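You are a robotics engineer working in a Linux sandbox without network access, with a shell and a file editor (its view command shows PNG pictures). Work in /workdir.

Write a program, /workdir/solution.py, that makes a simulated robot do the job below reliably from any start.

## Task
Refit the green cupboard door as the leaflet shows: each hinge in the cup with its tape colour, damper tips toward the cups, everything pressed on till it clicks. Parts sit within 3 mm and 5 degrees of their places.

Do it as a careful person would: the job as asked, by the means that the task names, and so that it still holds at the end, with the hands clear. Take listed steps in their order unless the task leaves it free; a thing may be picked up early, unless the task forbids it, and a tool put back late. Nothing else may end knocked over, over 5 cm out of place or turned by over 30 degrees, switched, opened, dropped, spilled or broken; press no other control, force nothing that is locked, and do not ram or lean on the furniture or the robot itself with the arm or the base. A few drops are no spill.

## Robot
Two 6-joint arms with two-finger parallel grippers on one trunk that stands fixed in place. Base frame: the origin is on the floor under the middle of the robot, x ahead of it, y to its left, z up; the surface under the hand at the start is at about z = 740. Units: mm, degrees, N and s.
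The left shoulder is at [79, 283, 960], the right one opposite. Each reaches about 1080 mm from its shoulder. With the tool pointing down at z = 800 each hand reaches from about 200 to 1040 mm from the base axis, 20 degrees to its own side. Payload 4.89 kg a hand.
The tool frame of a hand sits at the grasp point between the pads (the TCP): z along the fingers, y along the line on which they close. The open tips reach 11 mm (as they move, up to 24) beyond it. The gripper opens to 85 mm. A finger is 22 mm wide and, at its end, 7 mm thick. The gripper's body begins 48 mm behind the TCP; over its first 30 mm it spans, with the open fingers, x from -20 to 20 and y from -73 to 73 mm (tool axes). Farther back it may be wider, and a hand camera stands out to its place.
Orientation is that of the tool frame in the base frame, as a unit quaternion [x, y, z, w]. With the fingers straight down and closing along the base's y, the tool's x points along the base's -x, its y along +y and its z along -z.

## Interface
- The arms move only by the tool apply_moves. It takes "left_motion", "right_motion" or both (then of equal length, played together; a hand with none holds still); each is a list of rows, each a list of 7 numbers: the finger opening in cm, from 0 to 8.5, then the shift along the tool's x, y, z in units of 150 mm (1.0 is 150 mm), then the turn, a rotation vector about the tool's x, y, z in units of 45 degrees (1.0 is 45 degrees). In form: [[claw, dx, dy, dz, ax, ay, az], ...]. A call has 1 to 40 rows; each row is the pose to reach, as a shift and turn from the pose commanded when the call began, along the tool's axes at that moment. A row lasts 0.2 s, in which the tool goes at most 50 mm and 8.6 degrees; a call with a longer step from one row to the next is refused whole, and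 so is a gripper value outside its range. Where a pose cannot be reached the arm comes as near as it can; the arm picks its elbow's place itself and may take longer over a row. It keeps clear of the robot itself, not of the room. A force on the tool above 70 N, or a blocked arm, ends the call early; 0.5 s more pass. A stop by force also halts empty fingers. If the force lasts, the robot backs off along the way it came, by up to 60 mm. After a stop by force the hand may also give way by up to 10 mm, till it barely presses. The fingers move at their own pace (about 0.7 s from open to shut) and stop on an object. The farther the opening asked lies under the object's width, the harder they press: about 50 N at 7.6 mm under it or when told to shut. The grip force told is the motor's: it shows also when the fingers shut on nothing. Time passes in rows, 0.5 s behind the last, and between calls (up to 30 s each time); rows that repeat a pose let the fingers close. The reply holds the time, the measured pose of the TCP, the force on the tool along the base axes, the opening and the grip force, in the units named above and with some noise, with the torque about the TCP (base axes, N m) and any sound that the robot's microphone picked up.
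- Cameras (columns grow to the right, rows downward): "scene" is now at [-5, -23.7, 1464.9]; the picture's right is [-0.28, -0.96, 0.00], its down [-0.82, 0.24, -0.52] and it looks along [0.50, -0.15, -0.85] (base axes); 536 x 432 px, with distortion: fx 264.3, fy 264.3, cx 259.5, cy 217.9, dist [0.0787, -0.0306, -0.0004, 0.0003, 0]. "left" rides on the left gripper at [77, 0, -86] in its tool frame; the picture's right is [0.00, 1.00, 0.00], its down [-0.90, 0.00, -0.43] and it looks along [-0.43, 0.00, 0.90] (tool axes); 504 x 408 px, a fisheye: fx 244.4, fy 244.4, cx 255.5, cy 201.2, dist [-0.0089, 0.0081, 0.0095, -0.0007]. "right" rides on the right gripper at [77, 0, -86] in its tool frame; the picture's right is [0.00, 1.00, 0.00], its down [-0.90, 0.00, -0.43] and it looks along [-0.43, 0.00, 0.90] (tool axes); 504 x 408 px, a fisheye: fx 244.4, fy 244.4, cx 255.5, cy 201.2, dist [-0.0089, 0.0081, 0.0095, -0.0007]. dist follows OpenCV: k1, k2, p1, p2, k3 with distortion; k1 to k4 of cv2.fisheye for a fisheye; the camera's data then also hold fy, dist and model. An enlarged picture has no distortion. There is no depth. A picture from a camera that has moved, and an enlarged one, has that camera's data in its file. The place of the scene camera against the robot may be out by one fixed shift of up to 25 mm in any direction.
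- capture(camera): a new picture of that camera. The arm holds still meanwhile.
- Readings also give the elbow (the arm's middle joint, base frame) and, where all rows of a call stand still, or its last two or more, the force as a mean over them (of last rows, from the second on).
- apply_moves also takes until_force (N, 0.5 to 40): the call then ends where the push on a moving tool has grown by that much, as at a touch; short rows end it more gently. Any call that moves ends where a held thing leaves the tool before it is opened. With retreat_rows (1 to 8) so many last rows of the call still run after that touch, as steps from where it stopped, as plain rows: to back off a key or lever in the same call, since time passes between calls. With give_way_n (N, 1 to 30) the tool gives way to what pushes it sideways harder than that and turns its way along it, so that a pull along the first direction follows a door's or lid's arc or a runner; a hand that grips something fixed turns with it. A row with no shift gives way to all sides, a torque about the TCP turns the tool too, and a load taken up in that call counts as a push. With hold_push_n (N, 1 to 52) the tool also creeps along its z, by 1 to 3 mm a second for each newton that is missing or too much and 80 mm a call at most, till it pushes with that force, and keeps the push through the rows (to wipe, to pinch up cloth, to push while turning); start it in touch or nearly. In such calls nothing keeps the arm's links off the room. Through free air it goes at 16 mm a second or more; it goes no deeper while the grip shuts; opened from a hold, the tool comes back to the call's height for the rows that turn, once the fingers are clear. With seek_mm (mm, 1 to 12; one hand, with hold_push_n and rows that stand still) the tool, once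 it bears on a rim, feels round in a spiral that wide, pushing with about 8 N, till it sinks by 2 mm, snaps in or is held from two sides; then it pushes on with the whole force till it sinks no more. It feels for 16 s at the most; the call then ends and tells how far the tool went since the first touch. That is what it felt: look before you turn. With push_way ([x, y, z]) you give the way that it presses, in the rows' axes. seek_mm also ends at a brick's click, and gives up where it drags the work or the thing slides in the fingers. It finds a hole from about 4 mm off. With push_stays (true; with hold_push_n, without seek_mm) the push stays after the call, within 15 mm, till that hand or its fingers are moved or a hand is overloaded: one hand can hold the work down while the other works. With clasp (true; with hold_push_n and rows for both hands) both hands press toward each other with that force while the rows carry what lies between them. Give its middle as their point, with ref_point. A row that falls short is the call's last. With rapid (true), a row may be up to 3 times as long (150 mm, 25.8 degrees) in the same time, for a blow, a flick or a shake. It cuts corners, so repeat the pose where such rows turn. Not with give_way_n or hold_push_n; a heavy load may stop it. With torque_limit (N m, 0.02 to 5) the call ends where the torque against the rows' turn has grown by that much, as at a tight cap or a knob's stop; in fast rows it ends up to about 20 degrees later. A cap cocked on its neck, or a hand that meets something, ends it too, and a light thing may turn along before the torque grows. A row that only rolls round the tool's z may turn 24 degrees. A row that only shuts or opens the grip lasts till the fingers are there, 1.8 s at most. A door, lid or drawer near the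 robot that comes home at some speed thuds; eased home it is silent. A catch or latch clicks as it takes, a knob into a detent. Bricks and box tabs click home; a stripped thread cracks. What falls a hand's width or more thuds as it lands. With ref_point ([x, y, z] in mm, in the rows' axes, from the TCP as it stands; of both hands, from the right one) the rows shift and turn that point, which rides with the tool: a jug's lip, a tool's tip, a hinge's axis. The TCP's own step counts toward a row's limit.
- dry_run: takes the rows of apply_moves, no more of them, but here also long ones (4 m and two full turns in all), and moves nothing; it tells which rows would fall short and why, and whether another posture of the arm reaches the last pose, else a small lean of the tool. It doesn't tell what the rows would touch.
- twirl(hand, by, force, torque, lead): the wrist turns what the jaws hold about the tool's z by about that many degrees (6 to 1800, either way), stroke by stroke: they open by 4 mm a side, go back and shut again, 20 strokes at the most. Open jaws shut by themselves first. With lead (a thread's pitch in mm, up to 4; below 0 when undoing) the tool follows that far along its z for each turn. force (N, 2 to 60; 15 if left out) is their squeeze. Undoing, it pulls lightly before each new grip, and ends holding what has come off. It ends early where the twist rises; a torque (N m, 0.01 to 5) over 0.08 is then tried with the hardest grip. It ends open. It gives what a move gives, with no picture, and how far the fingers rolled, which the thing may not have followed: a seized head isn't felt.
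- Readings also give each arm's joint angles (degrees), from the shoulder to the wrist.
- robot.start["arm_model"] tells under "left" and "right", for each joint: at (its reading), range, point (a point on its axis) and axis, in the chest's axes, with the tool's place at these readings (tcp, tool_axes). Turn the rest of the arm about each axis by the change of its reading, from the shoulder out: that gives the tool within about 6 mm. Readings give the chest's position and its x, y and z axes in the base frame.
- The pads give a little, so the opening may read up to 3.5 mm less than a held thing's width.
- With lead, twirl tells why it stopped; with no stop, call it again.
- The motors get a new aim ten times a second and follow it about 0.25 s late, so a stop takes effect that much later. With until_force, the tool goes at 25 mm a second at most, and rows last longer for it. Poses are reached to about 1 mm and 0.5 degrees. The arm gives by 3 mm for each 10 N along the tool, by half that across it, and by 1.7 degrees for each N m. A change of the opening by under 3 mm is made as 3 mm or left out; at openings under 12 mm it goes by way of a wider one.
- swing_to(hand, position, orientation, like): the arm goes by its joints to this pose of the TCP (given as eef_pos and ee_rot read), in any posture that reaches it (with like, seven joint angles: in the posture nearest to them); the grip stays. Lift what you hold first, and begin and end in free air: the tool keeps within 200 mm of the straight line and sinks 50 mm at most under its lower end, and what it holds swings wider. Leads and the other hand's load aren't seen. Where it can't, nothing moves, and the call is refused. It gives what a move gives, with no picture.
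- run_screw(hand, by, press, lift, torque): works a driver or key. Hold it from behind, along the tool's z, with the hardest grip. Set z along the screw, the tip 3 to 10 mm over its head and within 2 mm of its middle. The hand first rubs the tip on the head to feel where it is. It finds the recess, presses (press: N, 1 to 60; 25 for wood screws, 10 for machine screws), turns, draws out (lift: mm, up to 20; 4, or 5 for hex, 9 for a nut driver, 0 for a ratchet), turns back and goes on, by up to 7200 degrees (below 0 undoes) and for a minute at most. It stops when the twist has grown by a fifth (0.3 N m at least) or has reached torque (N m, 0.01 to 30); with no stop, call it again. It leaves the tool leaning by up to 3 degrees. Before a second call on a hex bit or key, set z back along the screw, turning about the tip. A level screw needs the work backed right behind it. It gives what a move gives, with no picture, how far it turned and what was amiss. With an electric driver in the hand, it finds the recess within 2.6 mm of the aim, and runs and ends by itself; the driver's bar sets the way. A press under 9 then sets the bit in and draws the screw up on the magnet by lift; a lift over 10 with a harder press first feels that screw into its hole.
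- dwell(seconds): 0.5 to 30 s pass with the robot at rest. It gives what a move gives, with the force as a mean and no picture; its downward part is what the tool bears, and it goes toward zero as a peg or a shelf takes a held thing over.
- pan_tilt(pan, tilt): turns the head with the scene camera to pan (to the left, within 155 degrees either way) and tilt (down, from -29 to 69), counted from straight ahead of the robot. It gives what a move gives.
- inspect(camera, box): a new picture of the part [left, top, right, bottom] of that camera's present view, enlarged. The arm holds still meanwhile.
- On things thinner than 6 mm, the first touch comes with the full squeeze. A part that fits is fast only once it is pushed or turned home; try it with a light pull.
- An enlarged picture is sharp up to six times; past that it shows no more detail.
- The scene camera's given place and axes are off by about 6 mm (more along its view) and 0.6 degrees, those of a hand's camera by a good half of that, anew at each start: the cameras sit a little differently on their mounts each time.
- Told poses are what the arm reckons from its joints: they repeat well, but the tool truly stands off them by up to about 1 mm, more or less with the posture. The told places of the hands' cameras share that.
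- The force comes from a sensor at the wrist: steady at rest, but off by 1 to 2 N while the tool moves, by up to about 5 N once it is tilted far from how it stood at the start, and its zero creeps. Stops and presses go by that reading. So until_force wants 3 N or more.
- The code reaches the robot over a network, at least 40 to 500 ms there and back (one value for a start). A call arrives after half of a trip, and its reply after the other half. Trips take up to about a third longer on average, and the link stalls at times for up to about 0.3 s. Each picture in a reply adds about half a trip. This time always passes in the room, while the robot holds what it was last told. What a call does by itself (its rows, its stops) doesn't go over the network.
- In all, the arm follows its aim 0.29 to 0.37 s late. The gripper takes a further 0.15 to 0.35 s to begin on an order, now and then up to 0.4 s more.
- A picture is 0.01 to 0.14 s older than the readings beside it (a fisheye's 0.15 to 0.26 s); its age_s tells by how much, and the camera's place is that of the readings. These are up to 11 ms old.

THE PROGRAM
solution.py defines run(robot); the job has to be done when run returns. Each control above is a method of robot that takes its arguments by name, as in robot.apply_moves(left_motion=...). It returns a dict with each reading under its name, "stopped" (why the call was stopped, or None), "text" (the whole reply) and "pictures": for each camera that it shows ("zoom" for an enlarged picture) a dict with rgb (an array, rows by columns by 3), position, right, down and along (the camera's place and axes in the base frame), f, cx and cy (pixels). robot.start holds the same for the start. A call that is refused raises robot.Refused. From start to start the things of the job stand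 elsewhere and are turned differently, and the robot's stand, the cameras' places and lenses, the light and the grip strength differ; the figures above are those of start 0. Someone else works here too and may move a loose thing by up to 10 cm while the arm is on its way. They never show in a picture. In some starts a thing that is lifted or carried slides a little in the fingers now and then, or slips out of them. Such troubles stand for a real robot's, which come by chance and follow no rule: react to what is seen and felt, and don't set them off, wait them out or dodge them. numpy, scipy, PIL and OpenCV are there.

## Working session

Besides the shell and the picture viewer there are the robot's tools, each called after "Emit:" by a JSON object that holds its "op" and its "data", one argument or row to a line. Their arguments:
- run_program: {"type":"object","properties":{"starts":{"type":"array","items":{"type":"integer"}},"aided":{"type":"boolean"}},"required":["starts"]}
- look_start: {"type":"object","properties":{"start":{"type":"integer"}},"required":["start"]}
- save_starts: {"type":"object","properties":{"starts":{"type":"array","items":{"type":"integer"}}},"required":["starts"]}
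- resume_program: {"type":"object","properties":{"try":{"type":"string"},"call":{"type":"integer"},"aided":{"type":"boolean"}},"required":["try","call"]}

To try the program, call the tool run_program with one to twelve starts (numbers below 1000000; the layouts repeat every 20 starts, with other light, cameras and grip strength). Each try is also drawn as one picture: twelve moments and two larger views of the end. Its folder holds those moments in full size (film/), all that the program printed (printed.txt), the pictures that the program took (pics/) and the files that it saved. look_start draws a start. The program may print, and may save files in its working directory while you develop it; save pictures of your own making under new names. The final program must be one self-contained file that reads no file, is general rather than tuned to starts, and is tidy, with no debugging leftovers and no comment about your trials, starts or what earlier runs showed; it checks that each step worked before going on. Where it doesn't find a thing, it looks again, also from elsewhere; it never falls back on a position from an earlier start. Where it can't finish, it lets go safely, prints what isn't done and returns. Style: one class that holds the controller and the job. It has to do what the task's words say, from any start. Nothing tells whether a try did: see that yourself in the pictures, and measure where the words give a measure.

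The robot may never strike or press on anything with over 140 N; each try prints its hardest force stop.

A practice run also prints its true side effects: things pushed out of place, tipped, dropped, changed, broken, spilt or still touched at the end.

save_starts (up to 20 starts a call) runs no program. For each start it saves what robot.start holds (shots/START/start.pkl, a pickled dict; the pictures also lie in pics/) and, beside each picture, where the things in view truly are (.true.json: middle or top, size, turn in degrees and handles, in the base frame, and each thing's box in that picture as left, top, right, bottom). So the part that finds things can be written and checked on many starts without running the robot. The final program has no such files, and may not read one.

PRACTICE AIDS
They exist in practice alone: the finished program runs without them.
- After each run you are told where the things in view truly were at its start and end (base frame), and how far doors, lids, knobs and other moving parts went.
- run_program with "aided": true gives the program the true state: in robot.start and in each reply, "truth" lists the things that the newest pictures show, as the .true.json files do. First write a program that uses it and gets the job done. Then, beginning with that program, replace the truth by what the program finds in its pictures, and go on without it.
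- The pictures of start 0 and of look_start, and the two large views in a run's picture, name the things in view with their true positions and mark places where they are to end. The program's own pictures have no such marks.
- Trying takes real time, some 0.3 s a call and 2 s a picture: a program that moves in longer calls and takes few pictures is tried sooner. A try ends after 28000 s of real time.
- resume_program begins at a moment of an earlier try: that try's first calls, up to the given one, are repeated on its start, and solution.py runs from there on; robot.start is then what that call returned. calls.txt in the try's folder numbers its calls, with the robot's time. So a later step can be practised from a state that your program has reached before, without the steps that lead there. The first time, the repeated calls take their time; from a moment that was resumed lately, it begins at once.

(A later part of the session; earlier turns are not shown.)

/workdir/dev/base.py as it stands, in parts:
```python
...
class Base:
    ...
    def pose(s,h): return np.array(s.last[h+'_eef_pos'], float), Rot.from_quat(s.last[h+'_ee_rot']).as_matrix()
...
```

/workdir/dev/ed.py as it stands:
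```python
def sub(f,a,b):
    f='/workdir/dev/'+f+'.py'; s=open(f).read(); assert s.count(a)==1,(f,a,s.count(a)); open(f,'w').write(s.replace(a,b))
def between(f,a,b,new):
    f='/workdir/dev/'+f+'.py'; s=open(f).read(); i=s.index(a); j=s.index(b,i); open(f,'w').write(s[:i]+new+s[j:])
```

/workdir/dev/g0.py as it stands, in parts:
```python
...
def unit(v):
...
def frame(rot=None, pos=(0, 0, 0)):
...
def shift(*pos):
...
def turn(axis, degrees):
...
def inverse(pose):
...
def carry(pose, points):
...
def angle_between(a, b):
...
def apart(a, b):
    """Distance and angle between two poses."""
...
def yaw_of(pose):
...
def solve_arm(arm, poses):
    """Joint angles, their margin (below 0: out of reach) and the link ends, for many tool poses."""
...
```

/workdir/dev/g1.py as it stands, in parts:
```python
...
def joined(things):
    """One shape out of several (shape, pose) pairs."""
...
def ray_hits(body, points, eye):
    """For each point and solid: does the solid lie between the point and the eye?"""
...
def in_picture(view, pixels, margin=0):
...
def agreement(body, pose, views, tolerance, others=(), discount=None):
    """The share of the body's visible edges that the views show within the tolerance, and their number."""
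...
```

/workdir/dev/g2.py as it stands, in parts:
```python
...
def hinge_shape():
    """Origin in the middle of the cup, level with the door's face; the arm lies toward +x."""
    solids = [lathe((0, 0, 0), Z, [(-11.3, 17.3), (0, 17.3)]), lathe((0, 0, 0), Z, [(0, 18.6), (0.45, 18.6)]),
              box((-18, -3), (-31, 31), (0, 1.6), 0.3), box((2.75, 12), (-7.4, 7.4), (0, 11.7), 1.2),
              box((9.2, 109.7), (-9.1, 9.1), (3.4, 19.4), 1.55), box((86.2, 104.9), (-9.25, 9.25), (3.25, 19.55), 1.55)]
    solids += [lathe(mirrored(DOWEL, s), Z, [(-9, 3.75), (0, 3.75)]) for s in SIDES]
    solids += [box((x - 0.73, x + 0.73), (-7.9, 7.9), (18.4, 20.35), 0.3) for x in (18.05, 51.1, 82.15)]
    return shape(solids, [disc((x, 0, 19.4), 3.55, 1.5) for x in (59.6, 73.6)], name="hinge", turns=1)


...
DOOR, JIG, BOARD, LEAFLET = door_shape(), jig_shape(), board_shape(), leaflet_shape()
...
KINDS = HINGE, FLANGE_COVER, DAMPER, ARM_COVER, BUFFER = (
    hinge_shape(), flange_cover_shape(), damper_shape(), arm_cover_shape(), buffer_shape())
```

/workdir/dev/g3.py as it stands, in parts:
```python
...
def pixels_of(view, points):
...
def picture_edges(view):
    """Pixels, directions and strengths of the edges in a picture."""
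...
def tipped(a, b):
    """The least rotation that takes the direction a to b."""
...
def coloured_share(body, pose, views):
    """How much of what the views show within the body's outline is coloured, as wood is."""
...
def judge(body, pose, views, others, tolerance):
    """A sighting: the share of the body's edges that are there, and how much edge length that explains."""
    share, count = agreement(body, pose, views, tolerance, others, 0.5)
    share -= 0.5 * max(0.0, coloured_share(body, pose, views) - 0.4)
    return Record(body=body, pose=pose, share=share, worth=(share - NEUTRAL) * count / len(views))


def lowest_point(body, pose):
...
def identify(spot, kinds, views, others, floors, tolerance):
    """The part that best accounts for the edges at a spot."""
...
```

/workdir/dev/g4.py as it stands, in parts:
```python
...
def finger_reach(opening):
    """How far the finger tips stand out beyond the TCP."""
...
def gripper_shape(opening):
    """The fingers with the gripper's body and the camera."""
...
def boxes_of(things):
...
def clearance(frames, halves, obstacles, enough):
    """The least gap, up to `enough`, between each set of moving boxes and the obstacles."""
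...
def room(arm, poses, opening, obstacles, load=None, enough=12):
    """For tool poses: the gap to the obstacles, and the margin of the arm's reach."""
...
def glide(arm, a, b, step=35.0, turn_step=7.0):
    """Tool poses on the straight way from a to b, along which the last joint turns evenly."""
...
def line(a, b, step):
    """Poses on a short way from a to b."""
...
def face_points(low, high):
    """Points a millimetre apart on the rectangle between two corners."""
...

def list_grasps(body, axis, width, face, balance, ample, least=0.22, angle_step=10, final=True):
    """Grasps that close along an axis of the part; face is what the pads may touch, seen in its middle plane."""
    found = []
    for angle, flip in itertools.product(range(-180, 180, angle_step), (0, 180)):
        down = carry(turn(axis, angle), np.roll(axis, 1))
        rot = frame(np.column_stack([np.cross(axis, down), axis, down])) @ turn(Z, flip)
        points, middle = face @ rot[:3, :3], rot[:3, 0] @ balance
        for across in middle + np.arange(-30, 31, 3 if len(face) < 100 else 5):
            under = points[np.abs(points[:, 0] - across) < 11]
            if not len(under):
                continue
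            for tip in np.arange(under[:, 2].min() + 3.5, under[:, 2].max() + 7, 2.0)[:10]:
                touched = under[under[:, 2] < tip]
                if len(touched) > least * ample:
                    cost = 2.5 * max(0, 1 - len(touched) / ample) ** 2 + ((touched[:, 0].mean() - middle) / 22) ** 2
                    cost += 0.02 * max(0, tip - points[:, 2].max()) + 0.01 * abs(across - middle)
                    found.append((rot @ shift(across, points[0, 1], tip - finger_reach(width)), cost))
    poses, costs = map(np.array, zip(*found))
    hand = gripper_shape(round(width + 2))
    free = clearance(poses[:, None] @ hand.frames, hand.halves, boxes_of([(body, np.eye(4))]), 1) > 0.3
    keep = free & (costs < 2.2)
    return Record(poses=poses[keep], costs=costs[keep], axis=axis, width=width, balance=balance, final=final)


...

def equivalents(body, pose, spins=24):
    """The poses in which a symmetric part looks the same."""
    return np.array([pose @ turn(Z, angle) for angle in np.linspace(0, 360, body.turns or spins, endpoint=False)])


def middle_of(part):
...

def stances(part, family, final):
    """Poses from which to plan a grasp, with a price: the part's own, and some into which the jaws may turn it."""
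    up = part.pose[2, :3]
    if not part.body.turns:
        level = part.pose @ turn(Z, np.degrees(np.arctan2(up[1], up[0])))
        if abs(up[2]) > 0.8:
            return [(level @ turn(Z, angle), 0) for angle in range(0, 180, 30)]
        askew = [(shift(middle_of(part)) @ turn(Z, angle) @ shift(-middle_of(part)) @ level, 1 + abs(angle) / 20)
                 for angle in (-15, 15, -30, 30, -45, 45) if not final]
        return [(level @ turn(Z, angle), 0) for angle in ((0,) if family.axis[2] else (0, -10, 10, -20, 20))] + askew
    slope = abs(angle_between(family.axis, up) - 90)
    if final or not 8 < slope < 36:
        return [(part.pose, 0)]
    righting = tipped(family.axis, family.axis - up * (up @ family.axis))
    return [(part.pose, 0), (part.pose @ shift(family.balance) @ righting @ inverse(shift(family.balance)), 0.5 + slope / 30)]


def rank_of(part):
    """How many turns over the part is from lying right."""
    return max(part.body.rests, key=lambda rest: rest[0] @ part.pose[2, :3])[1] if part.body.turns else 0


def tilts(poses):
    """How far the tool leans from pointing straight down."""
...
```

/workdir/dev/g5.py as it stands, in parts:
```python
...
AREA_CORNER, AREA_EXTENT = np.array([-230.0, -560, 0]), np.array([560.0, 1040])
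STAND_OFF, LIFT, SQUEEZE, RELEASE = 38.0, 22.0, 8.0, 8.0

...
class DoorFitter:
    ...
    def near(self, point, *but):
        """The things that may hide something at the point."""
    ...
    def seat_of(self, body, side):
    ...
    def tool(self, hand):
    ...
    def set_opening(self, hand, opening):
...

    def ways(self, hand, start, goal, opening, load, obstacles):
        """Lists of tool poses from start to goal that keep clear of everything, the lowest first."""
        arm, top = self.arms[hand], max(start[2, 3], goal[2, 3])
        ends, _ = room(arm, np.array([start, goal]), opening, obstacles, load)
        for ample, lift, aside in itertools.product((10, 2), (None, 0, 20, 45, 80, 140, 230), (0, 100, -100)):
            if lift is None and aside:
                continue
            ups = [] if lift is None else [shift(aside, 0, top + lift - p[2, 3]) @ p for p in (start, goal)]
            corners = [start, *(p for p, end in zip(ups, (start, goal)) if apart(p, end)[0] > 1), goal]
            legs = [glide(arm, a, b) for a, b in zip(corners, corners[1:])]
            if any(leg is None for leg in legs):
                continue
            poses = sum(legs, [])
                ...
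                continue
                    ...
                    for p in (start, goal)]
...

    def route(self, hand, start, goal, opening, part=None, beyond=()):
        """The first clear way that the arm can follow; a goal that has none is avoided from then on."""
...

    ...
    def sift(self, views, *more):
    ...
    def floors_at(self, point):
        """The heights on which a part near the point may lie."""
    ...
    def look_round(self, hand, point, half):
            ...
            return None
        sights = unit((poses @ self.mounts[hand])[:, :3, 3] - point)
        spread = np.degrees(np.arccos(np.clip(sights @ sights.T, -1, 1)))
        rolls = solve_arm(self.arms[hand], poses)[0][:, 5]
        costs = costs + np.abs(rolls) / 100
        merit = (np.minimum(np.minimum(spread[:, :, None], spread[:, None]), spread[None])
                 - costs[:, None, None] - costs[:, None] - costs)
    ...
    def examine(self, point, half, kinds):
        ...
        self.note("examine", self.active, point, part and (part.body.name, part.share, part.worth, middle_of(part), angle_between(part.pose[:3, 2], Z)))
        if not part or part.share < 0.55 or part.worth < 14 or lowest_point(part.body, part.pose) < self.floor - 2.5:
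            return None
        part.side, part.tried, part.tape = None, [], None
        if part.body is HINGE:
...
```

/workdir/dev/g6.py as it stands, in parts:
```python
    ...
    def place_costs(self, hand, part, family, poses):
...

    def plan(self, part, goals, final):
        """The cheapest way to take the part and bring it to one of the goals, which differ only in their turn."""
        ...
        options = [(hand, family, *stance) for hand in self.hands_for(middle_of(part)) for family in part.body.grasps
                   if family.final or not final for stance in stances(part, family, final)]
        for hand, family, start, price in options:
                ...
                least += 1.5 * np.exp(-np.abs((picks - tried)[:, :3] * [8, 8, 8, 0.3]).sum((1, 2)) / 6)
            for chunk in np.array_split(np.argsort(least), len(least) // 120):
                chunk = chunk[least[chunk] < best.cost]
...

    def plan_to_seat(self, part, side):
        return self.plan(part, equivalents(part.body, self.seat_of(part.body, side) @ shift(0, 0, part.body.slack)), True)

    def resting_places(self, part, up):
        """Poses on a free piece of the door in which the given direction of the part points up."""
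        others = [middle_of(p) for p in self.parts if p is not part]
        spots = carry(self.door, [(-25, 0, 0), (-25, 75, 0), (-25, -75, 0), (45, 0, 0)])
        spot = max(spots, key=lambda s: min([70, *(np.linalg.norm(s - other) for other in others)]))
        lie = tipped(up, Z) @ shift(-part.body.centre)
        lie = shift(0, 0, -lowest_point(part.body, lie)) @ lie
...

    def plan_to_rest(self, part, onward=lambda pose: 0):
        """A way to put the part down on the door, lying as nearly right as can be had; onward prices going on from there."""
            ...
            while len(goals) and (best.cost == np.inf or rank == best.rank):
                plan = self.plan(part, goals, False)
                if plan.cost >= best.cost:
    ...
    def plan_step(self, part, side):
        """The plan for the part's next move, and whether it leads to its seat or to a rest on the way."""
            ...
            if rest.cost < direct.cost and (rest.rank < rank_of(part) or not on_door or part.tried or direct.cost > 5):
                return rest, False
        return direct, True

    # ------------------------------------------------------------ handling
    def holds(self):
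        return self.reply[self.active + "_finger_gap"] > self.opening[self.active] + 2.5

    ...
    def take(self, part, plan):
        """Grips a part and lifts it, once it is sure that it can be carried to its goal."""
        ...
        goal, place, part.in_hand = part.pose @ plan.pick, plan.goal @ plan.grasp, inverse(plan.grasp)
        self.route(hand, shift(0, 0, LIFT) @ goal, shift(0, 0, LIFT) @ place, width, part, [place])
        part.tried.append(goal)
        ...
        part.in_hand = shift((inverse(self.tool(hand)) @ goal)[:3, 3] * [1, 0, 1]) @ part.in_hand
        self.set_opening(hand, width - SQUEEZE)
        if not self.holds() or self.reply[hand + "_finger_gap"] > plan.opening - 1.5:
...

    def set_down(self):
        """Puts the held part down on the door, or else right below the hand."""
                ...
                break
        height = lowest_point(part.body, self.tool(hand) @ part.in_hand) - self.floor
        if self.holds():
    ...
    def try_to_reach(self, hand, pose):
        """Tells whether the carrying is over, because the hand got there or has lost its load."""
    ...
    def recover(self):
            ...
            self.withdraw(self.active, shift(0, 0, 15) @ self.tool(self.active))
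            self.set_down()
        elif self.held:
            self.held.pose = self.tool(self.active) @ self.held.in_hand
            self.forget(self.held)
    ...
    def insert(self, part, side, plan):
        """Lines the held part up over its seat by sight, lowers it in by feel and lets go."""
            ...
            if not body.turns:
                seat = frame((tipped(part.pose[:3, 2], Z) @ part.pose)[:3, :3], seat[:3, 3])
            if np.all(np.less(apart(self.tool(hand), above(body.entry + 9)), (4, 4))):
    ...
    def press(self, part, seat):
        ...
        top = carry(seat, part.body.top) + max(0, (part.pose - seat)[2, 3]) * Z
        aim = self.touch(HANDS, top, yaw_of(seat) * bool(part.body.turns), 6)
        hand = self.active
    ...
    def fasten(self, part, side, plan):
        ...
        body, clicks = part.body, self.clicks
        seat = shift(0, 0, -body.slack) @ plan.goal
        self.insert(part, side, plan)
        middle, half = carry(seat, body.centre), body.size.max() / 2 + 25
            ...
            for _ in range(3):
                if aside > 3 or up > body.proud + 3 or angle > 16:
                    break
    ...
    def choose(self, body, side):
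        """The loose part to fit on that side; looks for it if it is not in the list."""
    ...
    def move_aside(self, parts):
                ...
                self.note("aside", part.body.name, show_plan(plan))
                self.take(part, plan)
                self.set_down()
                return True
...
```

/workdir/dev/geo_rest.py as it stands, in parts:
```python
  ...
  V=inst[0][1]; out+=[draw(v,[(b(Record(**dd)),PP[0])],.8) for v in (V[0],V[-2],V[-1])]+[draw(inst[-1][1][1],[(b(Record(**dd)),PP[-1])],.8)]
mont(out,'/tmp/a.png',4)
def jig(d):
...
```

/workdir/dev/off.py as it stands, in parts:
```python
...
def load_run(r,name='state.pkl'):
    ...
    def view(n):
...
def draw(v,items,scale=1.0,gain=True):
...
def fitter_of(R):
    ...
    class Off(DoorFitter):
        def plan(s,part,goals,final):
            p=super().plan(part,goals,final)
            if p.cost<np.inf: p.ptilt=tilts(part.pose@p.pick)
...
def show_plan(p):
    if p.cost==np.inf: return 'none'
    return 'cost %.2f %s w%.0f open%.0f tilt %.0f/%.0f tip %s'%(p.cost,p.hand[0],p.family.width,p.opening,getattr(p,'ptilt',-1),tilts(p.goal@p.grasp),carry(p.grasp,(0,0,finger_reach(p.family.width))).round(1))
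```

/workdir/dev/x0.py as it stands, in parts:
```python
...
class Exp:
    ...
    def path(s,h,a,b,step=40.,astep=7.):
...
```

```bash
cd /workdir; grep '^  >' runs/019_start32/log.txt | sed -n '/TROUBLE/,$p' | grep -v outline | head -24 | cut -c1-110;  dev/o <<'EOF'
R=load_run('019_start32'); ims=[]; pt=np.array([641,-347,747.])
for n in sorted(R.shots):
    if n>570 and n<780:
        m=R.shots[n]
        if np.linalg.norm(m['point']-pt)<260:
            v=R.view(n); q=pixels_of(v,pt)
            if in_picture(v,q,5):
                s=int(45*v.f/np.linalg.norm(v.pose[:3,3]-pt)); im=cv2.getRectSubPix(v.rgb[:,:,::-1].copy(),(2*s,2*s),tuple(map(float,q)))
                im=cv2.resize(im,(240,240),interpolation=cv2.INTER_CUBIC); cv2.putText(im,str(n),(3,14),0,0.5,(0,0,255)); ims.append(im)
ims=ims[:10]
while len(ims)%5: ims.append(ims[0]*0)
cv2.imwrite('/tmp/a.png',np.vstack([np.hstack(ims[i:i+5]) for i in range(0,len(ims),5)]))
EOF
```

```text
  > TROUBLE the right hand did not get there (stopped in row 33 (right hand): the held thing left the tool; th
  > examine right [ 438.04 -129.8   781.86] None [1569s]
  > hint [ 563.04 -200.8   750.86] None [1586s]
  > hint [ 555.04 -164.8   750.86] None [1586s]
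  > hint [499.04 -92.8  750.86] None [1586s]
  > hint [555.04 -92.8  750.86] None [1586s]
  > examine right [ 563.04 -200.8   750.86] None [1607s]
  > examine right [ 555.04 -164.8   750.86] None [1624s]
  > examine right [499.04 -92.8  750.86] None [1641s]
  > examine right [555.04 -92.8  750.86] None [1658s]
  > STATE 625 [1658s]
  > hint [ 642.77 -343.96  750.86] (buffer 0.39 0.43) [1722s]
  > hint [822.77 -27.96 750.86] None [1722s]
  > hint [ 838.77 -635.96  750.86] None [1722s]
  > hint [ 670.77 -523.96  750.86] None [1722s]
  > hint [ 646.77 -159.96  750.86] None [1722s]
  > hint [ 646.77 -195.96  750.86] None [1722s]
  > hint [ 654.77 -407.96  750.86] None [1722s]
  > hint [ 566.77 -175.96  750.86] None [1722s]
  > hint [ 570.77 -367.96  750.86] None [1722s]
  > hint [ 566.77 -383.96  750.86] None [1722s]
  > hint [ 702.77 -167.96  750.86] None [1722s]
  > hint [ 614.77 -147.96  750.86] None [1722s]
  > hint [ 718.77 -395.96  750.86] None [1722s]
```

View /tmp/a.png

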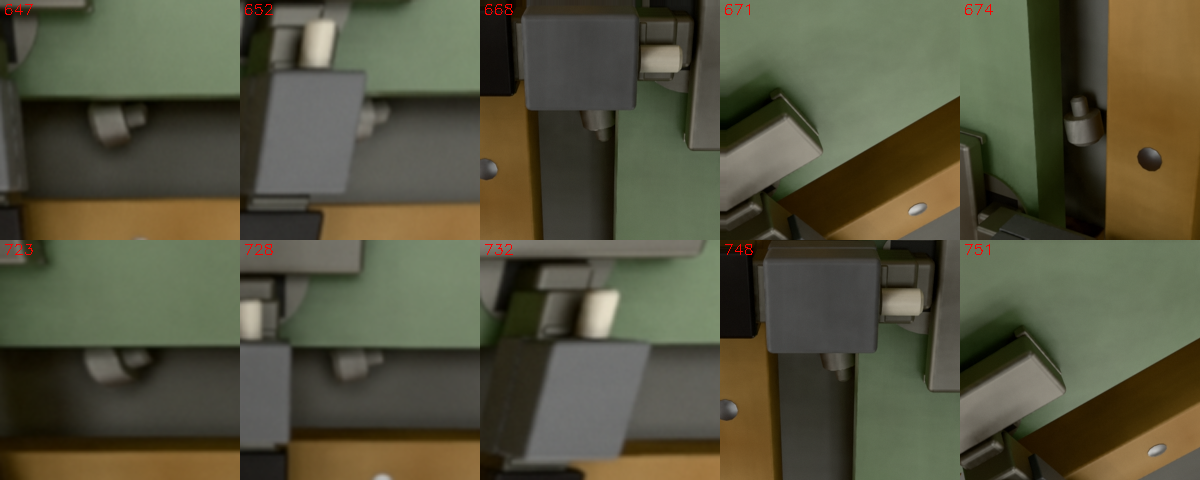

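```bash
cd /workdir; sed -n '75,249p' dev/g1.py
```

```text
    """Convex solids and flat marks, put together."""
    edges = [s.edges for s in solids] + list(marks)
    signs = np.array(list(itertools.product((-1, 1), repeat=3)))
    corners = np.vstack([carry(s.frame, s.half * signs) for s in solids])
    return Record(edges=np.vstack(edges), owner=np.repeat(np.arange(len(edges)), [len(e) for e in edges]),
                  planes=np.vstack([s.planes for s in solids]),
                  firsts=np.cumsum([0] + [len(s.planes) for s in solids[:-1]]),
                  frames=np.array([s.frame for s in solids]), halves=np.array([s.half for s in solids]),
                  corners=corners, centre=(corners.min(0) + corners.max(0)) / 2,
                  size=np.ptp(corners, axis=0), solids=solids, marks=marks, **more)


def joined(things):
    """One shape out of several (shape, pose) pairs."""
    return shape([placed(solid, pose) for body, pose in things for solid in body.solids],
                 [placed_edges(mark, pose) for body, pose in things for mark in body.marks])


def ray_hits(body, points, eye):
    """For each point and solid: does the solid lie between the point and the eye?"""
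    rays = eye - points
    points = points + 0.15 * unit(rays)
    room, rate = body.planes[:, 3] - points @ body.planes[:, :3].T, rays @ body.planes[:, :3].T
    cross = room / np.where(np.abs(rate) < 1e-9, 1e-9, rate)
    enter = np.maximum.reduceat(np.where(rate <= -1e-9, cross, 0), body.firsts, axis=1)
    leave = np.minimum.reduceat(np.where(rate > -1e-9, cross, 1), body.firsts, axis=1)
    return np.maximum(enter, 0) < leave


def edge_points(rows, eye):
    """Where the edge samples appear from the eye, which of them face it, and which are creases."""
    points, tangent, first, second = rows[:, 0:3], rows[:, 3:6], rows[:, 6:9], rows[:, 9:12]
    radius, side = rows[:, 12], rows[:, 13]
    sight = eye - points
    facing = (first * sight).sum(1) > 0, (second * sight).sum(1) > 0
    crease = facing[0] & facing[1] & (side == 0)
    across, middle = unit(np.cross(tangent, sight)), unit(first + second)
    across *= np.where(side == 0, np.sign((across * middle).sum(1)), side)[:, None]
    points = points + radius[:, None] * np.where(crease[:, None], middle, across)
    return points, facing[0] | facing[1] | (side != 0), crease & (radius > 0)


def visible_edges(body, eye, screens=()):
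    """Index, place and softness of the edge samples seen from the eye (in the body's frame)."""
    points, facing, soft = edge_points(body.edges, eye)
    index = np.flatnonzero(facing)
    hits = ray_hits(body, points[index], eye)
    index = index[~(hits & (body.owner[index, None] != np.arange(hits.shape[1]))).any(1)]
    for other, to_other in screens:
        index = index[~ray_hits(other, carry(to_other, points[index]), carry(to_other, eye)).any(1)]
    return index, points[index], soft[index]


# ---------------------------------------------------------------- pictures

FREE = (0.01,) * 6
NEARBY = (0.25, 0.25, 0.25, 0.06, 0.06, 0.06)
LYING_FLAT = (0.05, 0.05, 20, 100, 100, 0.1)


def project(view, points):
    """Pixels of points that are given in the camera's frame."""
    return view.f * points[..., :2] / np.maximum(points[..., 2:], 1.0) + view.centre


def in_picture(view, pixels, margin=0):
    height, width = view.rgb.shape[:2]
    return ((pixels >= margin) & (pixels <= np.array([width, height]) - 1 - margin)).all(-1)


def sample(image, pixels):
    pixels = pixels.astype(np.float32)
    return cv2.remap(image, pixels[..., 0], pixels[..., 1], cv2.INTER_LINEAR, borderMode=cv2.BORDER_REPLICATE)


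def match_edges(view, body, to_camera, reach, screens=()):
    """Looks for each visible model edge in the picture, up to `reach` mm to either side."""
    eye = inverse(to_camera)[:3, 3]
    index, points, soft = visible_edges(body, eye, screens)
    pixels = project(view, carry(to_camera, points))
    heading = project(view, carry(to_camera, points + 0.1 * body.edges[index, 3:6])) - pixels
    scale = view.f / np.linalg.norm(points - eye, axis=1)
    keep = in_picture(view, pixels, 3) & (np.linalg.norm(heading, axis=1) > 0.02 * scale)
    if keep.sum() < 4:
        return None
    index, points, soft, pixels, scale = index[keep], points[keep], soft[keep], pixels[keep], scale[keep].mean()
    tangent = unit(heading[keep])
    normal = tangent[:, ::-1] * [1, -1]
    span = max(reach * scale, 1.6)
    stride = max(0.6, span / 20)
    steps = np.arange(-int(span / stride) - 3, int(span / stride) + 4) * stride
    line = pixels[:, None] + steps[:, None] * normal[:, None]
    image = view.smooth if stride < 1.2 else cv2.GaussianBlur(view.smooth, (0, 0), 0.6 * stride)
    profile = sum(sample(image, line + k * tangent[:, None]).astype(np.float32) for k in (-1.5, 0, 1.5)) / 3
    slope = np.linalg.norm(profile[:, 2:] - profile[:, :-2], axis=2) / (2 * min(stride, 1.0))
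    contrast = (slope / (profile[:, 1:-1].mean(2) + 45))[:, 1:-1]
    before, here, after = slope[:, :-2], slope[:, 1:-1], slope[:, 2:]
    strength = np.where((here >= before) & (here > after), contrast ** 2 / (contrast ** 2 + 0.035 ** 2), 0)
    steps = steps[2:-2]
    best = np.argmax(strength * np.exp(-0.7 * (steps / span) ** 2), axis=1)
    pick = lambda a: a[np.arange(len(best)), best]
    bend = np.minimum(pick(before) - 2 * pick(here) + pick(after), -1e-6)
    offset = steps[best] + stride * np.clip(0.5 * (pick(before) - pick(after)) / bend, -0.5, 0.5)
    return Record(view=view, index=index, points=points, soft=soft, normal=normal, scale=scale,
                  found=pixels + offset[:, None] * normal, strength=pick(strength), miss=offset / scale,
                  weight=pick(strength) * np.where(soft, 0.15, 1.0))


def misses(match, to_camera):
    """How far, in mm, the model's edge points lie from the edges found for them."""
    pixels = project(match.view, carry(to_camera, match.points))
    return ((pixels - match.found) * match.normal).sum(1) / match.scale


def robust_step(residuals, size, weight, width, stiffness):
    """One reweighted Gauss-Newton solution of residuals(step) = 0; returns it with its normal matrix."""
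    base = residuals(np.zeros(size))
    slopes = np.column_stack([(residuals(1e-4 * e) - base) / 1e-4 for e in np.eye(size)])
    step = np.zeros(size)
    for spread in (2.5 * width, 1.5 * width, width, width):
        w = weight / (1 + ((base + slopes @ step) / spread) ** 2) ** 2
        normal = slopes.T @ (slopes * w[:, None]) + stiffness[0]
        step = np.linalg.solve(normal, stiffness[1] - slopes.T @ (w * base))
    return step, normal


def screens_for(others, pose):
    return [(body, inverse(place) @ pose) for body, place in others]


def refine(body, pose, views, reaches, others=(), trust=FREE):
    """Fits the pose of a body to the edges in the views; trust (per mm, per degree) holds it to the guess."""
    guess, pivot = pose, shift(body.centre)
    stiffness = np.diag((np.array(trust) * np.repeat([1, 57.3], 3)) ** 2)
    for reach in reaches:
        matches = [match_edges(v, body, inverse(v.pose) @ pose, reach, screens_for([*others, *v.screens], pose))
                   for v in views]
        matches = [m for m in matches if m]
        if not matches:
            break
        before = [inverse(m.view.pose) @ pose @ pivot for m in matches]

        def residuals(step):
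            change = twist(step) @ inverse(pivot)
            return np.concatenate([misses(m, b @ change) for m, b in zip(matches, before)])

        pull = stiffness @ untwist(inverse(pose @ pivot) @ guess @ pivot)
        step, _ = robust_step(residuals, 6, np.concatenate([m.weight for m in matches]),
                              max(0.15, reach / 3), (stiffness, pull))
        pose = pose @ pivot @ twist(step) @ inverse(pivot)
    return pose


def agreement(body, pose, views, tolerance, others=(), discount=None):
    """The share of the body's visible edges that the views show within the tolerance, and their number."""
    total = count = 0.0
    for view in views:
        match = match_edges(view, body, inverse(view.pose) @ pose, 2 * tolerance,
                            screens_for([*others, *view.screens], pose))
        if match:
            weight = np.where(match.soft, 0.5, 1.0)
            allowed = tolerance + 0.4 * match.soft
            support = match.strength * np.exp(-0.5 * (match.miss / allowed) ** 2)
            if discount:
                borrowed = sample(view.known, match.found[None])[0] > 0
                support = np.where(borrowed, np.minimum(support, discount), support)
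            total += weight @ support
            count += weight.sum()
    return total / max(count, 1.0), count


def best_fit(body, guesses, views, reaches, others, trust):
    """The best of the fits that start from the guesses, after the share of its edges that the views show."""
    poses = [refine(body, guess, views, reaches, others, trust) for guess in guesses]
    return max(((agreement(body, pose, views, 0.35, others)[0], pose) for pose in poses), key=lambda fit: fit[0])
```

```bash
cd /workdir; dev/o <<'EOF'
R=load_run('019_start39'); e=fitter_of(R); pt=np.array([762,-60,757.])
ims=[]
for zs in ([255,258,261],[302,305,308]):
    views=[R.view(n) for n in zs]
    for v in views: v.edges=picture_edges(v)
    e.sift(views)
    p=identify(pt,[HINGE],views,e.near(pt),e.floors_at(pt),0.3)
    print(p.share,p.worth,middle_of(p),angle_between(p.pose[:3,2],Z),[agreement(HINGE,p.pose,[v],0.3,e.near(pt))[0] for v in views],coloured_share(HINGE,p.pose,views), lowest_point(HINGE,p.pose)-e.floor)
    ims+=[cv2.resize(draw(v,[(HINGE,p.pose)],2),(640,640),interpolation=cv2.INTER_AREA) for v in views[:2]]
cv2.imwrite('/tmp/a.png',np.hstack([ims[0],ims[3]]))
EOF
```

```text
0.44544722050817154 25.535323868271593 [761.74 -59.79 757.51] 138.2135752153984 [np.float64(0.486761263477696), np.float64(0.45897920057656466), np.float64(0.5767477658045423)] 0.5208333333333334 -0.27589366396409787
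0.42317461368522835 16.658205113550604 [761.61 -59.03 757.51] 140.45200983547724 [np.float64(0.5530333316950481), np.float64(0.5521858232970074), np.float64(0.5655147550429499)] 0.6666666666666666 -0.009921398698679695
```

View /tmp/a.png

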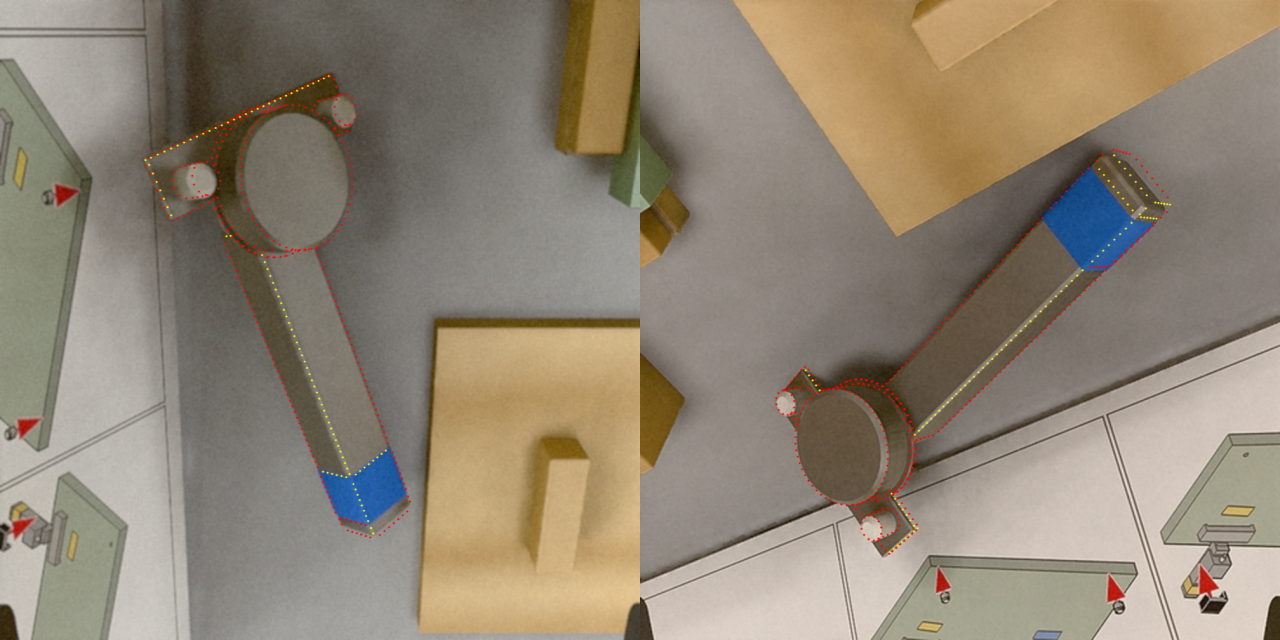

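```bash
cd /workdir; python3 - <<'EOF'
import glob,re,numpy as np,collections
acc=collections.defaultdict(list)
for d in sorted(glob.glob('runs/01[689]_*')):
    for l in open(d+'/log.txt'):
        m=re.search(r'> examine \w+ \[(.*?)\] \((\D+) (\S+) (\S+) \[(.*?)\] (\S+)\)',l)
        if m:
            s,w=float(m[3]),float(m[4])
            if s<0.55 or w<14: print(d[5:],m[2],s,w,np.array(m[5].split(),float).round(),m[6]) if s>0.3 and '39' not in d else 0
            else: acc[m[2]].append((s,w))
for k,v in acc.items():
    v=np.array(v); print(k,len(v),np.percentile(v[:,0],[0,2,10,50]).round(2),np.percentile(v[:,1],[0,2,10,50]).round())
EOF
```

```text
016_start24 flange cover 0.39 1.26 [726. -35. 745.] 0.00
018_start23 buffer 0.55 13.32 [ 287. -429.  775.] 0.60
018_start23 buffer 0.54 12.68 [ 288. -428.  774.] 0.38
018_start23 buffer 0.55 13.05 [ 287. -429.  774.] 0.46
018_start30 flange cover 0.35 -3.76 [ 726. -635.  745.] 0.00
018_start32 arm cover 0.42 3.59 [ 438. -556.  752.] 36.69
018_start33 damper 0.5 17.62 [524. 228. 752.] 0.00
018_start35 arm cover 0.45 7.0 [181.  -4. 750.] 79.28
019_start21 flange cover 0.42 4.12 [ 624. -635.  744.] 0.93
019_start21 flange cover 0.36 -2.74 [ 716. -345.  745.] 0.00
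019_start23 hinge 0.42 8.21 [ 448. -520.  769.] 72.83
019_start30 flange cover 0.54 18.51 [ 562. -432.  759.] 158.58
019_start38 arm cover 0.51 13.15 [563. 141. 752.] 24.46
arm cover 63 [0.56 0.68 0.77 0.86] [18. 25. 37. 46.]
damper 72 [0.64 0.67 0.69 0.77] [37. 39. 45. 54.]
hinge 60 [0.58 0.6  0.61 0.66] [ 67.  74.  88. 107.]
flange cover 73 [0.56 0.59 0.65 0.74] [24. 29. 34. 46.]
buffer 140 [0.56 0.59 0.65 0.74] [14. 17. 21. 31.]
```

```bash
cd /workdir; cp -r dev /tmp/dev_bak_019; python3 - <<'EOF'
import sys; sys.path.insert(0,'/workdir/dev')
from ed import *
# models and finding
sub('g2','[(-11.3, 17.3), (0, 17.3)]','[(-11.3, 16.1), (-10.1, 17.3), (0, 17.3)]')
sub('g3','share -= 0.5 * max(0.0, coloured_share(body, pose, views) - 0.4)','''if body is not HINGE:
        share -= 0.5 * max(0.0, coloured_share(body, pose, views) - 0.4)''')
sub('g5','''        if not part or part.share < 0.55 or part.worth < 14 or lowest_point(part.body, part.pose) < self.floor - 2.5:
            return None
''','''        leniency = np.clip(self.searches - 1, 0, 3)
        if (not part or part.share < 0.55 - 0.03 * leniency or part.worth < 14 - 2.5 * leniency
                or lowest_point(part.body, part.pose) < self.floor - 2.5):
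            return None
''')
sub('g5','''        sights = unit((poses @ self.mounts[hand])[:, :3, 3] - point)
        spread = np.degrees(np.arccos(np.clip(sights @ sights.T, -1, 1)))
        rolls = solve_arm(self.arms[hand], poses)[0][:, 5]
        costs = costs + np.abs(rolls) / 100
''','''        eyes = (poses @ self.mounts[hand])[:, :3, 3]
        probes, screens = point + 6 * np.array([X, -X, Y, -Y]), joined([(DOOR, self.door), *self.near(point)])
        hidden = np.array([ray_hits(screens, probes, eye).any(1).mean() for eye in eyes])
        spread = np.degrees(np.arccos(np.clip(unit(eyes - point) @ unit(eyes - point).T, -1, 1)))
        rolls = solve_arm(self.arms[hand], poses)[0][:, 5]
        costs = costs + np.abs(rolls) / 100 + 20 * hidden
''')
# grasps
between('g4','def list_grasps(','def equivalents(','''def list_grasps(body, axis, width, face, balance, ample, least=0.22, angles=range(-180, 180, 10), step=2.0, final=True):
    """Grasps that close along an axis of the part; face is what the pads should cover, seen in its middle plane."""
    found = []
    for angle, flip in itertools.product(angles, (0, 180)):
        down = carry(turn(axis, angle), np.roll(axis, 1))
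        rot = frame(np.column_stack([np.cross(axis, down), axis, down])) @ turn(Z, flip)
        points, middle = face @ rot[:3, :3], rot[:3, 0] @ balance
        for across in middle + step * np.arange(-15, 16, 1.5 if len(face) < 100 else 2.5):
            under = points[np.abs(points[:, 0] - across) < 11]
            if not len(under):
                continue
            for tip in np.arange(under[:, 2].min() + 1.75 * step, under[:, 2].max() + 3.5 * step, step)[:10]:
                touched = under[under[:, 2] < tip]
                if len(touched) > least * ample:
                    cost = 2.5 * max(0, 1 - len(touched) / ample) ** 2 + ((touched[:, 0].mean() - middle) / 22) ** 2
                    cost += 0.02 * max(0, tip - points[:, 2].max()) + 0.01 * abs(across - middle)
                    found.append((rot @ shift(across, points[0, 1], tip - finger_reach(width)), cost))
    poses, costs = map(np.array, zip(*found))
    hand = gripper_shape(round(width + 2))
    free = clearance(poses[:, None] @ hand.frames, hand.halves, boxes_of([(body, np.eye(4))]), 1) > 0.3
    keep = free & (costs < 2.2)
    return Record(poses=poses[keep], costs=costs[keep], axis=axis, width=width, balance=balance, final=final)


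def prepare_handling():
    """For each kind: its grasps, its place on a cup, the way in, and the faces it can be put down on."""
    HINGE.grasps = [
        list_grasps(HINGE, Y, 18.2, face_points((11, 0, 5), (85, 0, 18)), (26, 0, 12), 220),
        list_grasps(HINGE, Z, 16, face_points((22, -7.5, 11.4), (80, 7.5, 11.4)), (33, 0, 11.4), 260, final=False)]
    FLANGE_COVER.grasps = [
        list_grasps(FLANGE_COVER, Y, 70, face_points((-10, 0, 0.5), (10, 0, 9.5)), (0, 0, 6), 140),
        list_grasps(FLANGE_COVER, X, 23, face_points((0, -33, 4), (0, 33, 9.5)), (0, 0, 6), 110)]
    DAMPER.grasps = [
        list_grasps(DAMPER, Y, 25, face_points((-13, 0, 0.5), (13, 0, 22.5)), (0, 0, 15), 300),
        list_grasps(DAMPER, X, 40.5, face_points((-5.8, -4.5, 13.5), (-5.8, 4.5, 22.5)), (0, 0, 18), 81, 0.9,
                    final=False)]
    end_face = face_points((0, -12, 0.5), (0, 12, 13))
    end_face = end_face[(np.abs(end_face[:, 1]) > 9.5) | (end_face[:, 2] > 10)]
    ARM_COVER.grasps = [list_grasps(ARM_COVER, Y, 25, face_points((-13, 0, 0.5), (13, 0, 12.5)), (0, 0, 9), 190),
                        list_grasps(ARM_COVER, X, 26.9, end_face, (0, 0, 9), 90, 0.4, final=False)]
    BUFFER.grasps = [
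        list_grasps(BUFFER, Y, 14, face_points((-6, 0, 0), (0, 0, 9)), (0, 0, 4.5), 54, 0.15, range(-178, 0, 4), 0.8),
        list_grasps(BUFFER, Z, 18.1, face_points((-5, -3, 1.8), (0, 3, 1.8)), (0, 0, 1.8), 30, 0.5,
                    range(130, 231, 10), 1.0, final=False)]
    for body, seat, entry, top in ((HINGE, (0, 0, 0.9), 11.3, (-9.5, 0, 1.6)),
                                   (FLANGE_COVER, (-10.4, 0, -0.4), 12, (0, 0, 10.6)),
                                   (DAMPER, (34.4, 0, 9.6), 10, (0, 0, 24.1)),
                                   (ARM_COVER, (66.5, 0, 9.4), 10, (0, 0, 13.3)),
                                   (BUFFER, (0, 0, 0.3), 7.3, (0, 0, 10.9))):
        body.seat, body.entry, body.top = np.array(seat, float), entry, np.array(top)
        body.slack, body.proud, body.squeeze, body.leans = (2, 4, 4, (0, 5, 10)) if body is BUFFER else (0, 2.5, 8, (0,))
    HINGE.rests = [(turn(Y, -9)[:3, 2], 0), *((turn(X, roll)[:3, 2], 1) for roll in (-45, 45)), (-Z, 2)]
    FLANGE_COVER.rests = ARM_COVER.rests = [(Z, 0), (X, 1), (-X, 1), (-Z, 2)]
    DAMPER.rests = [(Z, 0), (-X, 1), (Y, 1), (-Y, 1), (-Z, 2)]
    BUFFER.rests = [(X, 0), (-Z, 1)]


''')
between('g4','def stances(','def rank_of(','''def stances(part, family, final, askew):
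    """Poses from which to plan a grasp, with a price: the part's own, and some into which the jaws may turn it."""
    def turned(axis, angle):
        pivot = shift(carry(pose, family.balance))
        return pivot @ turn(axis, angle) @ inverse(pivot) @ pose

    pose, up = part.pose, part.pose[2, :3]
    if not part.body.turns:
        pose = pose @ turn(Z, np.degrees(np.arctan2(up[1], up[0])))
    closing = pose[:3, :3] @ family.axis
    crosswise, slope = unit(np.cross(Z, closing)), 90 - angle_between(closing, Z)
    if askew:
        return [(turned(crosswise, slope) if lean is None else turn_about(turned(crosswise, lean), yaw), 0)
                for lean in () for yaw in ()]
    if not part.body.turns:
        spins = range(0, 360, 30) if abs(up[2]) > 0.8 else (0,) if family.axis[2] else (0, -10, 10, -20, 20)
        return [(pose @ turn(Z, spin), 0) for spin in spins]
    if final or not 8 < abs(slope) < 62:
        return [(pose, 0)]
    return [(pose, 0), (turned(crosswise, np.clip(slope, -28, 28)), 0.5 + abs(slope) / 30)]


''')
between('g4','    def turned(axis, angle):','    pose, up = part.pose','''    def turned(lean, yaw=0):
        pivot = shift(carry(pose, family.balance))
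        return pivot @ turn(Z, yaw) @ turn(unit(np.cross(Z, closing)), lean) @ inverse(pivot) @ pose

''')
between('g4','    crosswise, slope =','    if not part.body.turns:\n        spins','''    slope = 90 - angle_between(closing, Z)
    if askew:
        return [(turned(lean, yaw), 1 + np.hypot(lean, yaw) / 20)
                for lean in (0, -18, 18) for yaw in (0, -11, 11, -22, 22, -33, 33, -45, 45) if abs(slope) < 62]
''')
sub('g4','turned(crosswise, np.clip(slope, -28, 28))','turned(np.clip(slope, -28, 28))')
# planning
sub('g6','def plan(self, part, goals, final):','def plan(self, part, goals, final, askew=False):')
sub('g6','stances(part, family, final)]','stances(part, family, final, askew)]')
sub('g6','np.array_split(np.argsort(least), len(least) // 120)','np.array_split(np.argsort(least), len(least) // 120 + 1)')
between('g6','    def plan_to_seat(','    def resting_places(','''    def plan_to_seat(self, part, side):
        """A way into the part's seat; a buffer may go in leaning a little, which allows a deeper grip on it."""
        seats = equivalents(part.body, self.seat_of(part.body, side) @ shift(0, 0, part.body.slack))
        plans = [self.plan(part, seats @ shift(-5 * Z) @ turn(Y, -lean) @ shift(5 * Z), True) for lean in part.body.leans]
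        for plan, lean in zip(plans, part.body.leans):
            plan.cost += (lean / 18) ** 2
        return min(plans, key=lambda plan: plan.cost)

''')
sub('g6','def plan_to_rest(self, part, onward=lambda pose: 0):','def plan_to_rest(self, part, onward=lambda pose: 0, askew=False):')
sub('g6','plan = self.plan(part, goals, False)','plan = self.plan(part, goals, False, askew)')
sub('g6','''                return rest, False
        return direct, True
''','''                return rest, False
        return (direct, True) if direct.cost < np.inf else (self.plan_to_rest(part, askew=True), False)
''')
# handling
sub('g6','''        return self.reply[self.active + "_finger_gap"] > self.opening[self.active] + 2.5''','''        return self.reply[self.active + "_grasp_force"] > 6''')
sub('g6','self.set_opening(hand, width - SQUEEZE)','self.set_opening(hand, width - body.squeeze)')
sub('g5','STAND_OFF, LIFT, SQUEEZE, RELEASE = 38.0, 22.0, 8.0, 8.0','STAND_OFF, LIFT, HOVER, RELEASE = 38.0, 10.0, 18.0, 8.0')
sub('g6','shift(0, 0, LIFT) @ place, width','shift(0, 0, HOVER) @ place, width')
between('g6','    def set_down(','        height = lowest_point','''    def set_down(self, *goals):
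        """Puts the held part down at a goal, or somewhere on the door, or else right below the hand."""
        hand, part = self.active, self.held
        ups = [up for up, _ in part.body.rests] + [(self.tool(hand) @ part.in_hand)[2, :3]]
        for places in [*(goal[None] for goal in goals), *(self.resting_places(part, up) for up in ups)]:
            poses = places @ inverse(part.in_hand)
            costs = self.place_costs(hand, part, self.grip, poses) + np.where(tilts(poses) > 86, np.inf, 0)
            costs += [apart(self.tool(hand), pose)[1] / 400 for pose in poses]
            if any(self.try_to_reach(hand, shift(0, 0, HOVER) @ poses[k]) for k in np.argsort(costs)[:3] if costs[k] < np.inf):
                break
''')
sub('g6','''                self.take(part, plan)
                self.set_down()''','''                self.take(part, plan)
                self.set_down(plan.goal)''')
sub('g6','''        else:
            self.set_down()
        return final''','''        else:
            self.set_down(plan.goal)
        return final''')
sub('g6','tipped(part.pose[:3, 2], Z) @ part.pose','tipped(part.pose[:3, 2], seat[:3, 2]) @ part.pose')
sub('g6','''        seat = shift(0, 0, -body.slack) @ plan.goal
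        self.insert''','''        seat = plan.goal if body.turns else self.seat_of(body, side)
        self.insert''')
sub('g6','angle > 16:','angle > 20:')
sub('g6','yaw_of(seat) * bool(part.body.turns), 6)','yaw_of(seat), 6)')
# low carrying
between('g5','    def ways(','    def route(','''    def low_corners(self, arm, start, goal, opening, load, obstacles):
        """Closely spaced poses between start and goal that lift a load no higher than it has to go."""
        poses = np.array([start, *(glide(arm, start, goal, 13) or [goal])])
        rises, index = np.arange(0, 120, 5), np.arange(len(poses))
        gaps = np.array([room(arm, shift(0, 0, rise) @ poses, opening, obstacles, load)[0] for rise in rises])
        needed = np.where(gaps < np.minimum(8, gaps.max(0)), rises[:, None] + 5, 0).max(0)
        needed[[0, -1]] = 0
        needed = (needed - 10 * np.maximum(np.abs(index[:, None] - index) - 1, 0)).max(1)
        return [shift(0, 0, rise) @ pose for rise, pose in zip(needed, poses)]

    def detours(self, arm, start, goal, opening, load, obstacles):
        """Corners to pass between start and goal, the lowest first, each with the room that is asked of that way."""
        if load:
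            yield self.low_corners(arm, start, goal, opening, load, obstacles), 5
        top = max(start[2, 3], goal[2, 3])
        for ample in (10, 2):
            yield [], ample
            for lift, aside in itertools.product((0, 20, 45, 80, 140, 230), (0, 100, -100)):
                yield [shift(aside, 0, top + lift - end[2, 3]) @ end for end in (start, goal)], ample

    def ways(self, hand, start, goal, opening, load, obstacles):
        """Lists of tool poses from start to goal that keep clear of everything; a load goes at a gentle pace."""
        arm = self.arms[hand]
        ends, _ = room(arm, np.array([start, goal]), opening, obstacles, load)
        for corners, ample in self.detours(arm, start, goal, opening, load, obstacles):
            corners = [start, *(p for p in corners if min(sum(apart(p, end)) for end in (start, goal)) > 1), goal]
            legs = [glide(arm, a, b, 18 if load else 35) for a, b in zip(corners, corners[1:])]
            if any(leg is None for leg in legs):
                continue
            poses = sum(legs, [])
            if np.abs(np.diff(solve_arm(arm, [start] + poses)[0], axis=0)).max() > 25:
                continue
            dense = np.array([p for a, b in zip([start] + poses, poses) for p in line(a, b, 9)])
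            away = [np.linalg.norm(dense[:, :2, 3] - p[:2, 3], axis=1) + 20 * np.abs(dense - p)[:, :3, :3].max((1, 2))
                    for p in (start, goal)]
            needed = np.minimum(ample, np.min([end - 1.5 + 0.15 * a for end, a in zip(ends, away)], axis=0))
            if (room(arm, dense, opening, obstacles, load)[0] >= needed).all():
                yield poses

''')
for f in ('dbg','off'):
    sub(f,'def plan(s,part,goals,final):','def plan(s,part,goals,final,askew=False):'); sub(f,'super().plan(part,goals,final)','super().plan(part,goals,final,askew)')
    sub(f,"return 'cost %.2f %s","return 'up%.0f '%angle_between(p.goal[:3,2],Z)+'cost %.2f %s")
EOF
dev/o <<'EOF'
import re
t=time.time(); prepare_handling(); print(time.time()-t,[(b.name,[len(f.poses) for f in b.grasps]) for b in KINDS])
for f in BUFFER.grasps: print(np.unique(f.poses[:,:3,2].round(1),axis=0)[[0,1,-2,-1]].tolist())
def depth(plan):
    pts=carry(inverse(plan.grasp),[(0,0,0.5),(0,0,8.5)]); return (finger_reach(14)-pts[:,2]).round(1)
for d in sorted(glob.glob('/workdir/runs/01[89]_*'))[::2]:
    L=[l[4:] for l in open(d+'/log.txt') if l.startswith('  >')]; done=set()
    for a,b in zip(L,L[1:]):
        if a.startswith('STATE') and b.startswith('plan buffer') and b.split()[2] not in done:
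            side=int(b.split()[2]); done.add(b.split()[2]); e=fitter_of(load_run(d,f'state{a.split()[1]}.pkl'))
            try: p=e.choose(BUFFER,side)
            except Exception: continue
            t=time.time(); plan,final=e.plan_step(p,side)
            print(d[-11:],side,re.search(r'(True|False).*?(tilt \S+|none)',b).group(0).split()[-1],'->',final,show_plan(plan),depth(plan) if plan.cost<np.inf else '',round(time.time()-t))
EOF
```

```text
Still running in the background as job /tmp/bash_jobs.1000/9ac07d6ae3c8 (pid 5588).
```

```bash
cat /tmp/bash_jobs.1000/9ac07d6ae3c8/std{out,err} | cut -c1-170
```

```text
1.139967441558838 [('hinge', [3092, 284]), ('flange cover', [3504, 5320]), ('damper', [4124, 1560]), ('arm cover', [3956, 3280]), ('buffer', [15740, 1918])]
[[-1.0, 0.0, -0.3], [-1.0, 0.0, -0.2], [-0.0, 0.0, -1.0], [-0.0, 0.0, 1.0]]
[[-1.0, -0.2, 0.0], [-1.0, 0.0, 0.0], [-0.6, -0.8, 0.0], [-0.6, 0.8, 0.0]]
018_start21 -1 0/0 -> False up90 cost 2.83 r w18 open30 tilt 0/0 tip [-4.2  0.   1.8] [4.3 4.3] 42
018_start24 1 18/72 -> True up10 cost 2.04 l w14 open26 tilt 4/76 tip [-4.6  0.  12.6] [3.7 4.3] 42
018_start24 -1 14/76 -> True up5 cost 2.91 r w14 open26 tilt 12/73 tip [-3.3  0.  11.2] [1.  2.7] 44
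018_start29 1 18/72 -> True up10 cost 2.40 l w14 open21 tilt 4/76 tip [-5.4  0.  12.5] [4.5 5.1] 47
018_start29 -1 10/80 -> True up10 cost 1.60 r w14 open26 tilt 0/80 tip [-5.1  0.  11.7] [5.1 5.1] 40
018_start31 1 18/72 -> True up10 cost 1.96 l w14 open26 tilt 4/76 tip [-4.6  0.  12.6] [3.7 4.3] 38
018_start31 -1 10/10 -> False up90 cost 3.25 r w18 open30 tilt 10/10 tip [-2.4  8.   1.8] [3.9 3.9] 48
018_start33 1 17/72 -> True up10 cost 1.99 l w14 open26 tilt 3/76 tip [-4.6  0.  12.6] [3.7 4.3] 40
018_start33 -1 0/0 -> False up90 cost 3.08 r w18 open30 tilt 0/0 tip [-4.2  4.5  1.8] [4.3 4.3] 48
018_start35 1 0/0 -> False up90 cost 2.88 l w18 open30 tilt 0/0 tip [-4.2  0.   1.8] [4.3 4.3] 44
018_start35 -1 10/10 -> False up90 cost 3.33 r w18 open30 tilt 10/10 tip [-2.4 -8.   1.8] [3.9 3.9] 44
019_start21 -1 0/0 -> False up90 cost 2.92 r w18 open30 tilt 0/0 tip [-4.2  0.   1.8] [4.3 4.3] 39
019_start30 1 18/72 -> True up10 cost 1.87 l w14 open26 tilt 4/76 tip [-4.6  0.  12.6] [3.7 4.3] 31
019_start30 -1 0/0 -> False up90 cost 2.84 r w18 open30 tilt 0/0 tip [-4.2  0.   1.8] [4.3 4.3] 42
019_start37 -1 18/72 -> True up10 cost 2.02 r w14 open26 tilt 4/76 tip [-4.6  0.  12.6] [3.7 4.3] 35
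019_start37 1 0/0 -> False up90 cost 2.84 r w18 open30 tilt 0/0 tip [-4.2  0.   1.8] [4.3 4.3] 45
```

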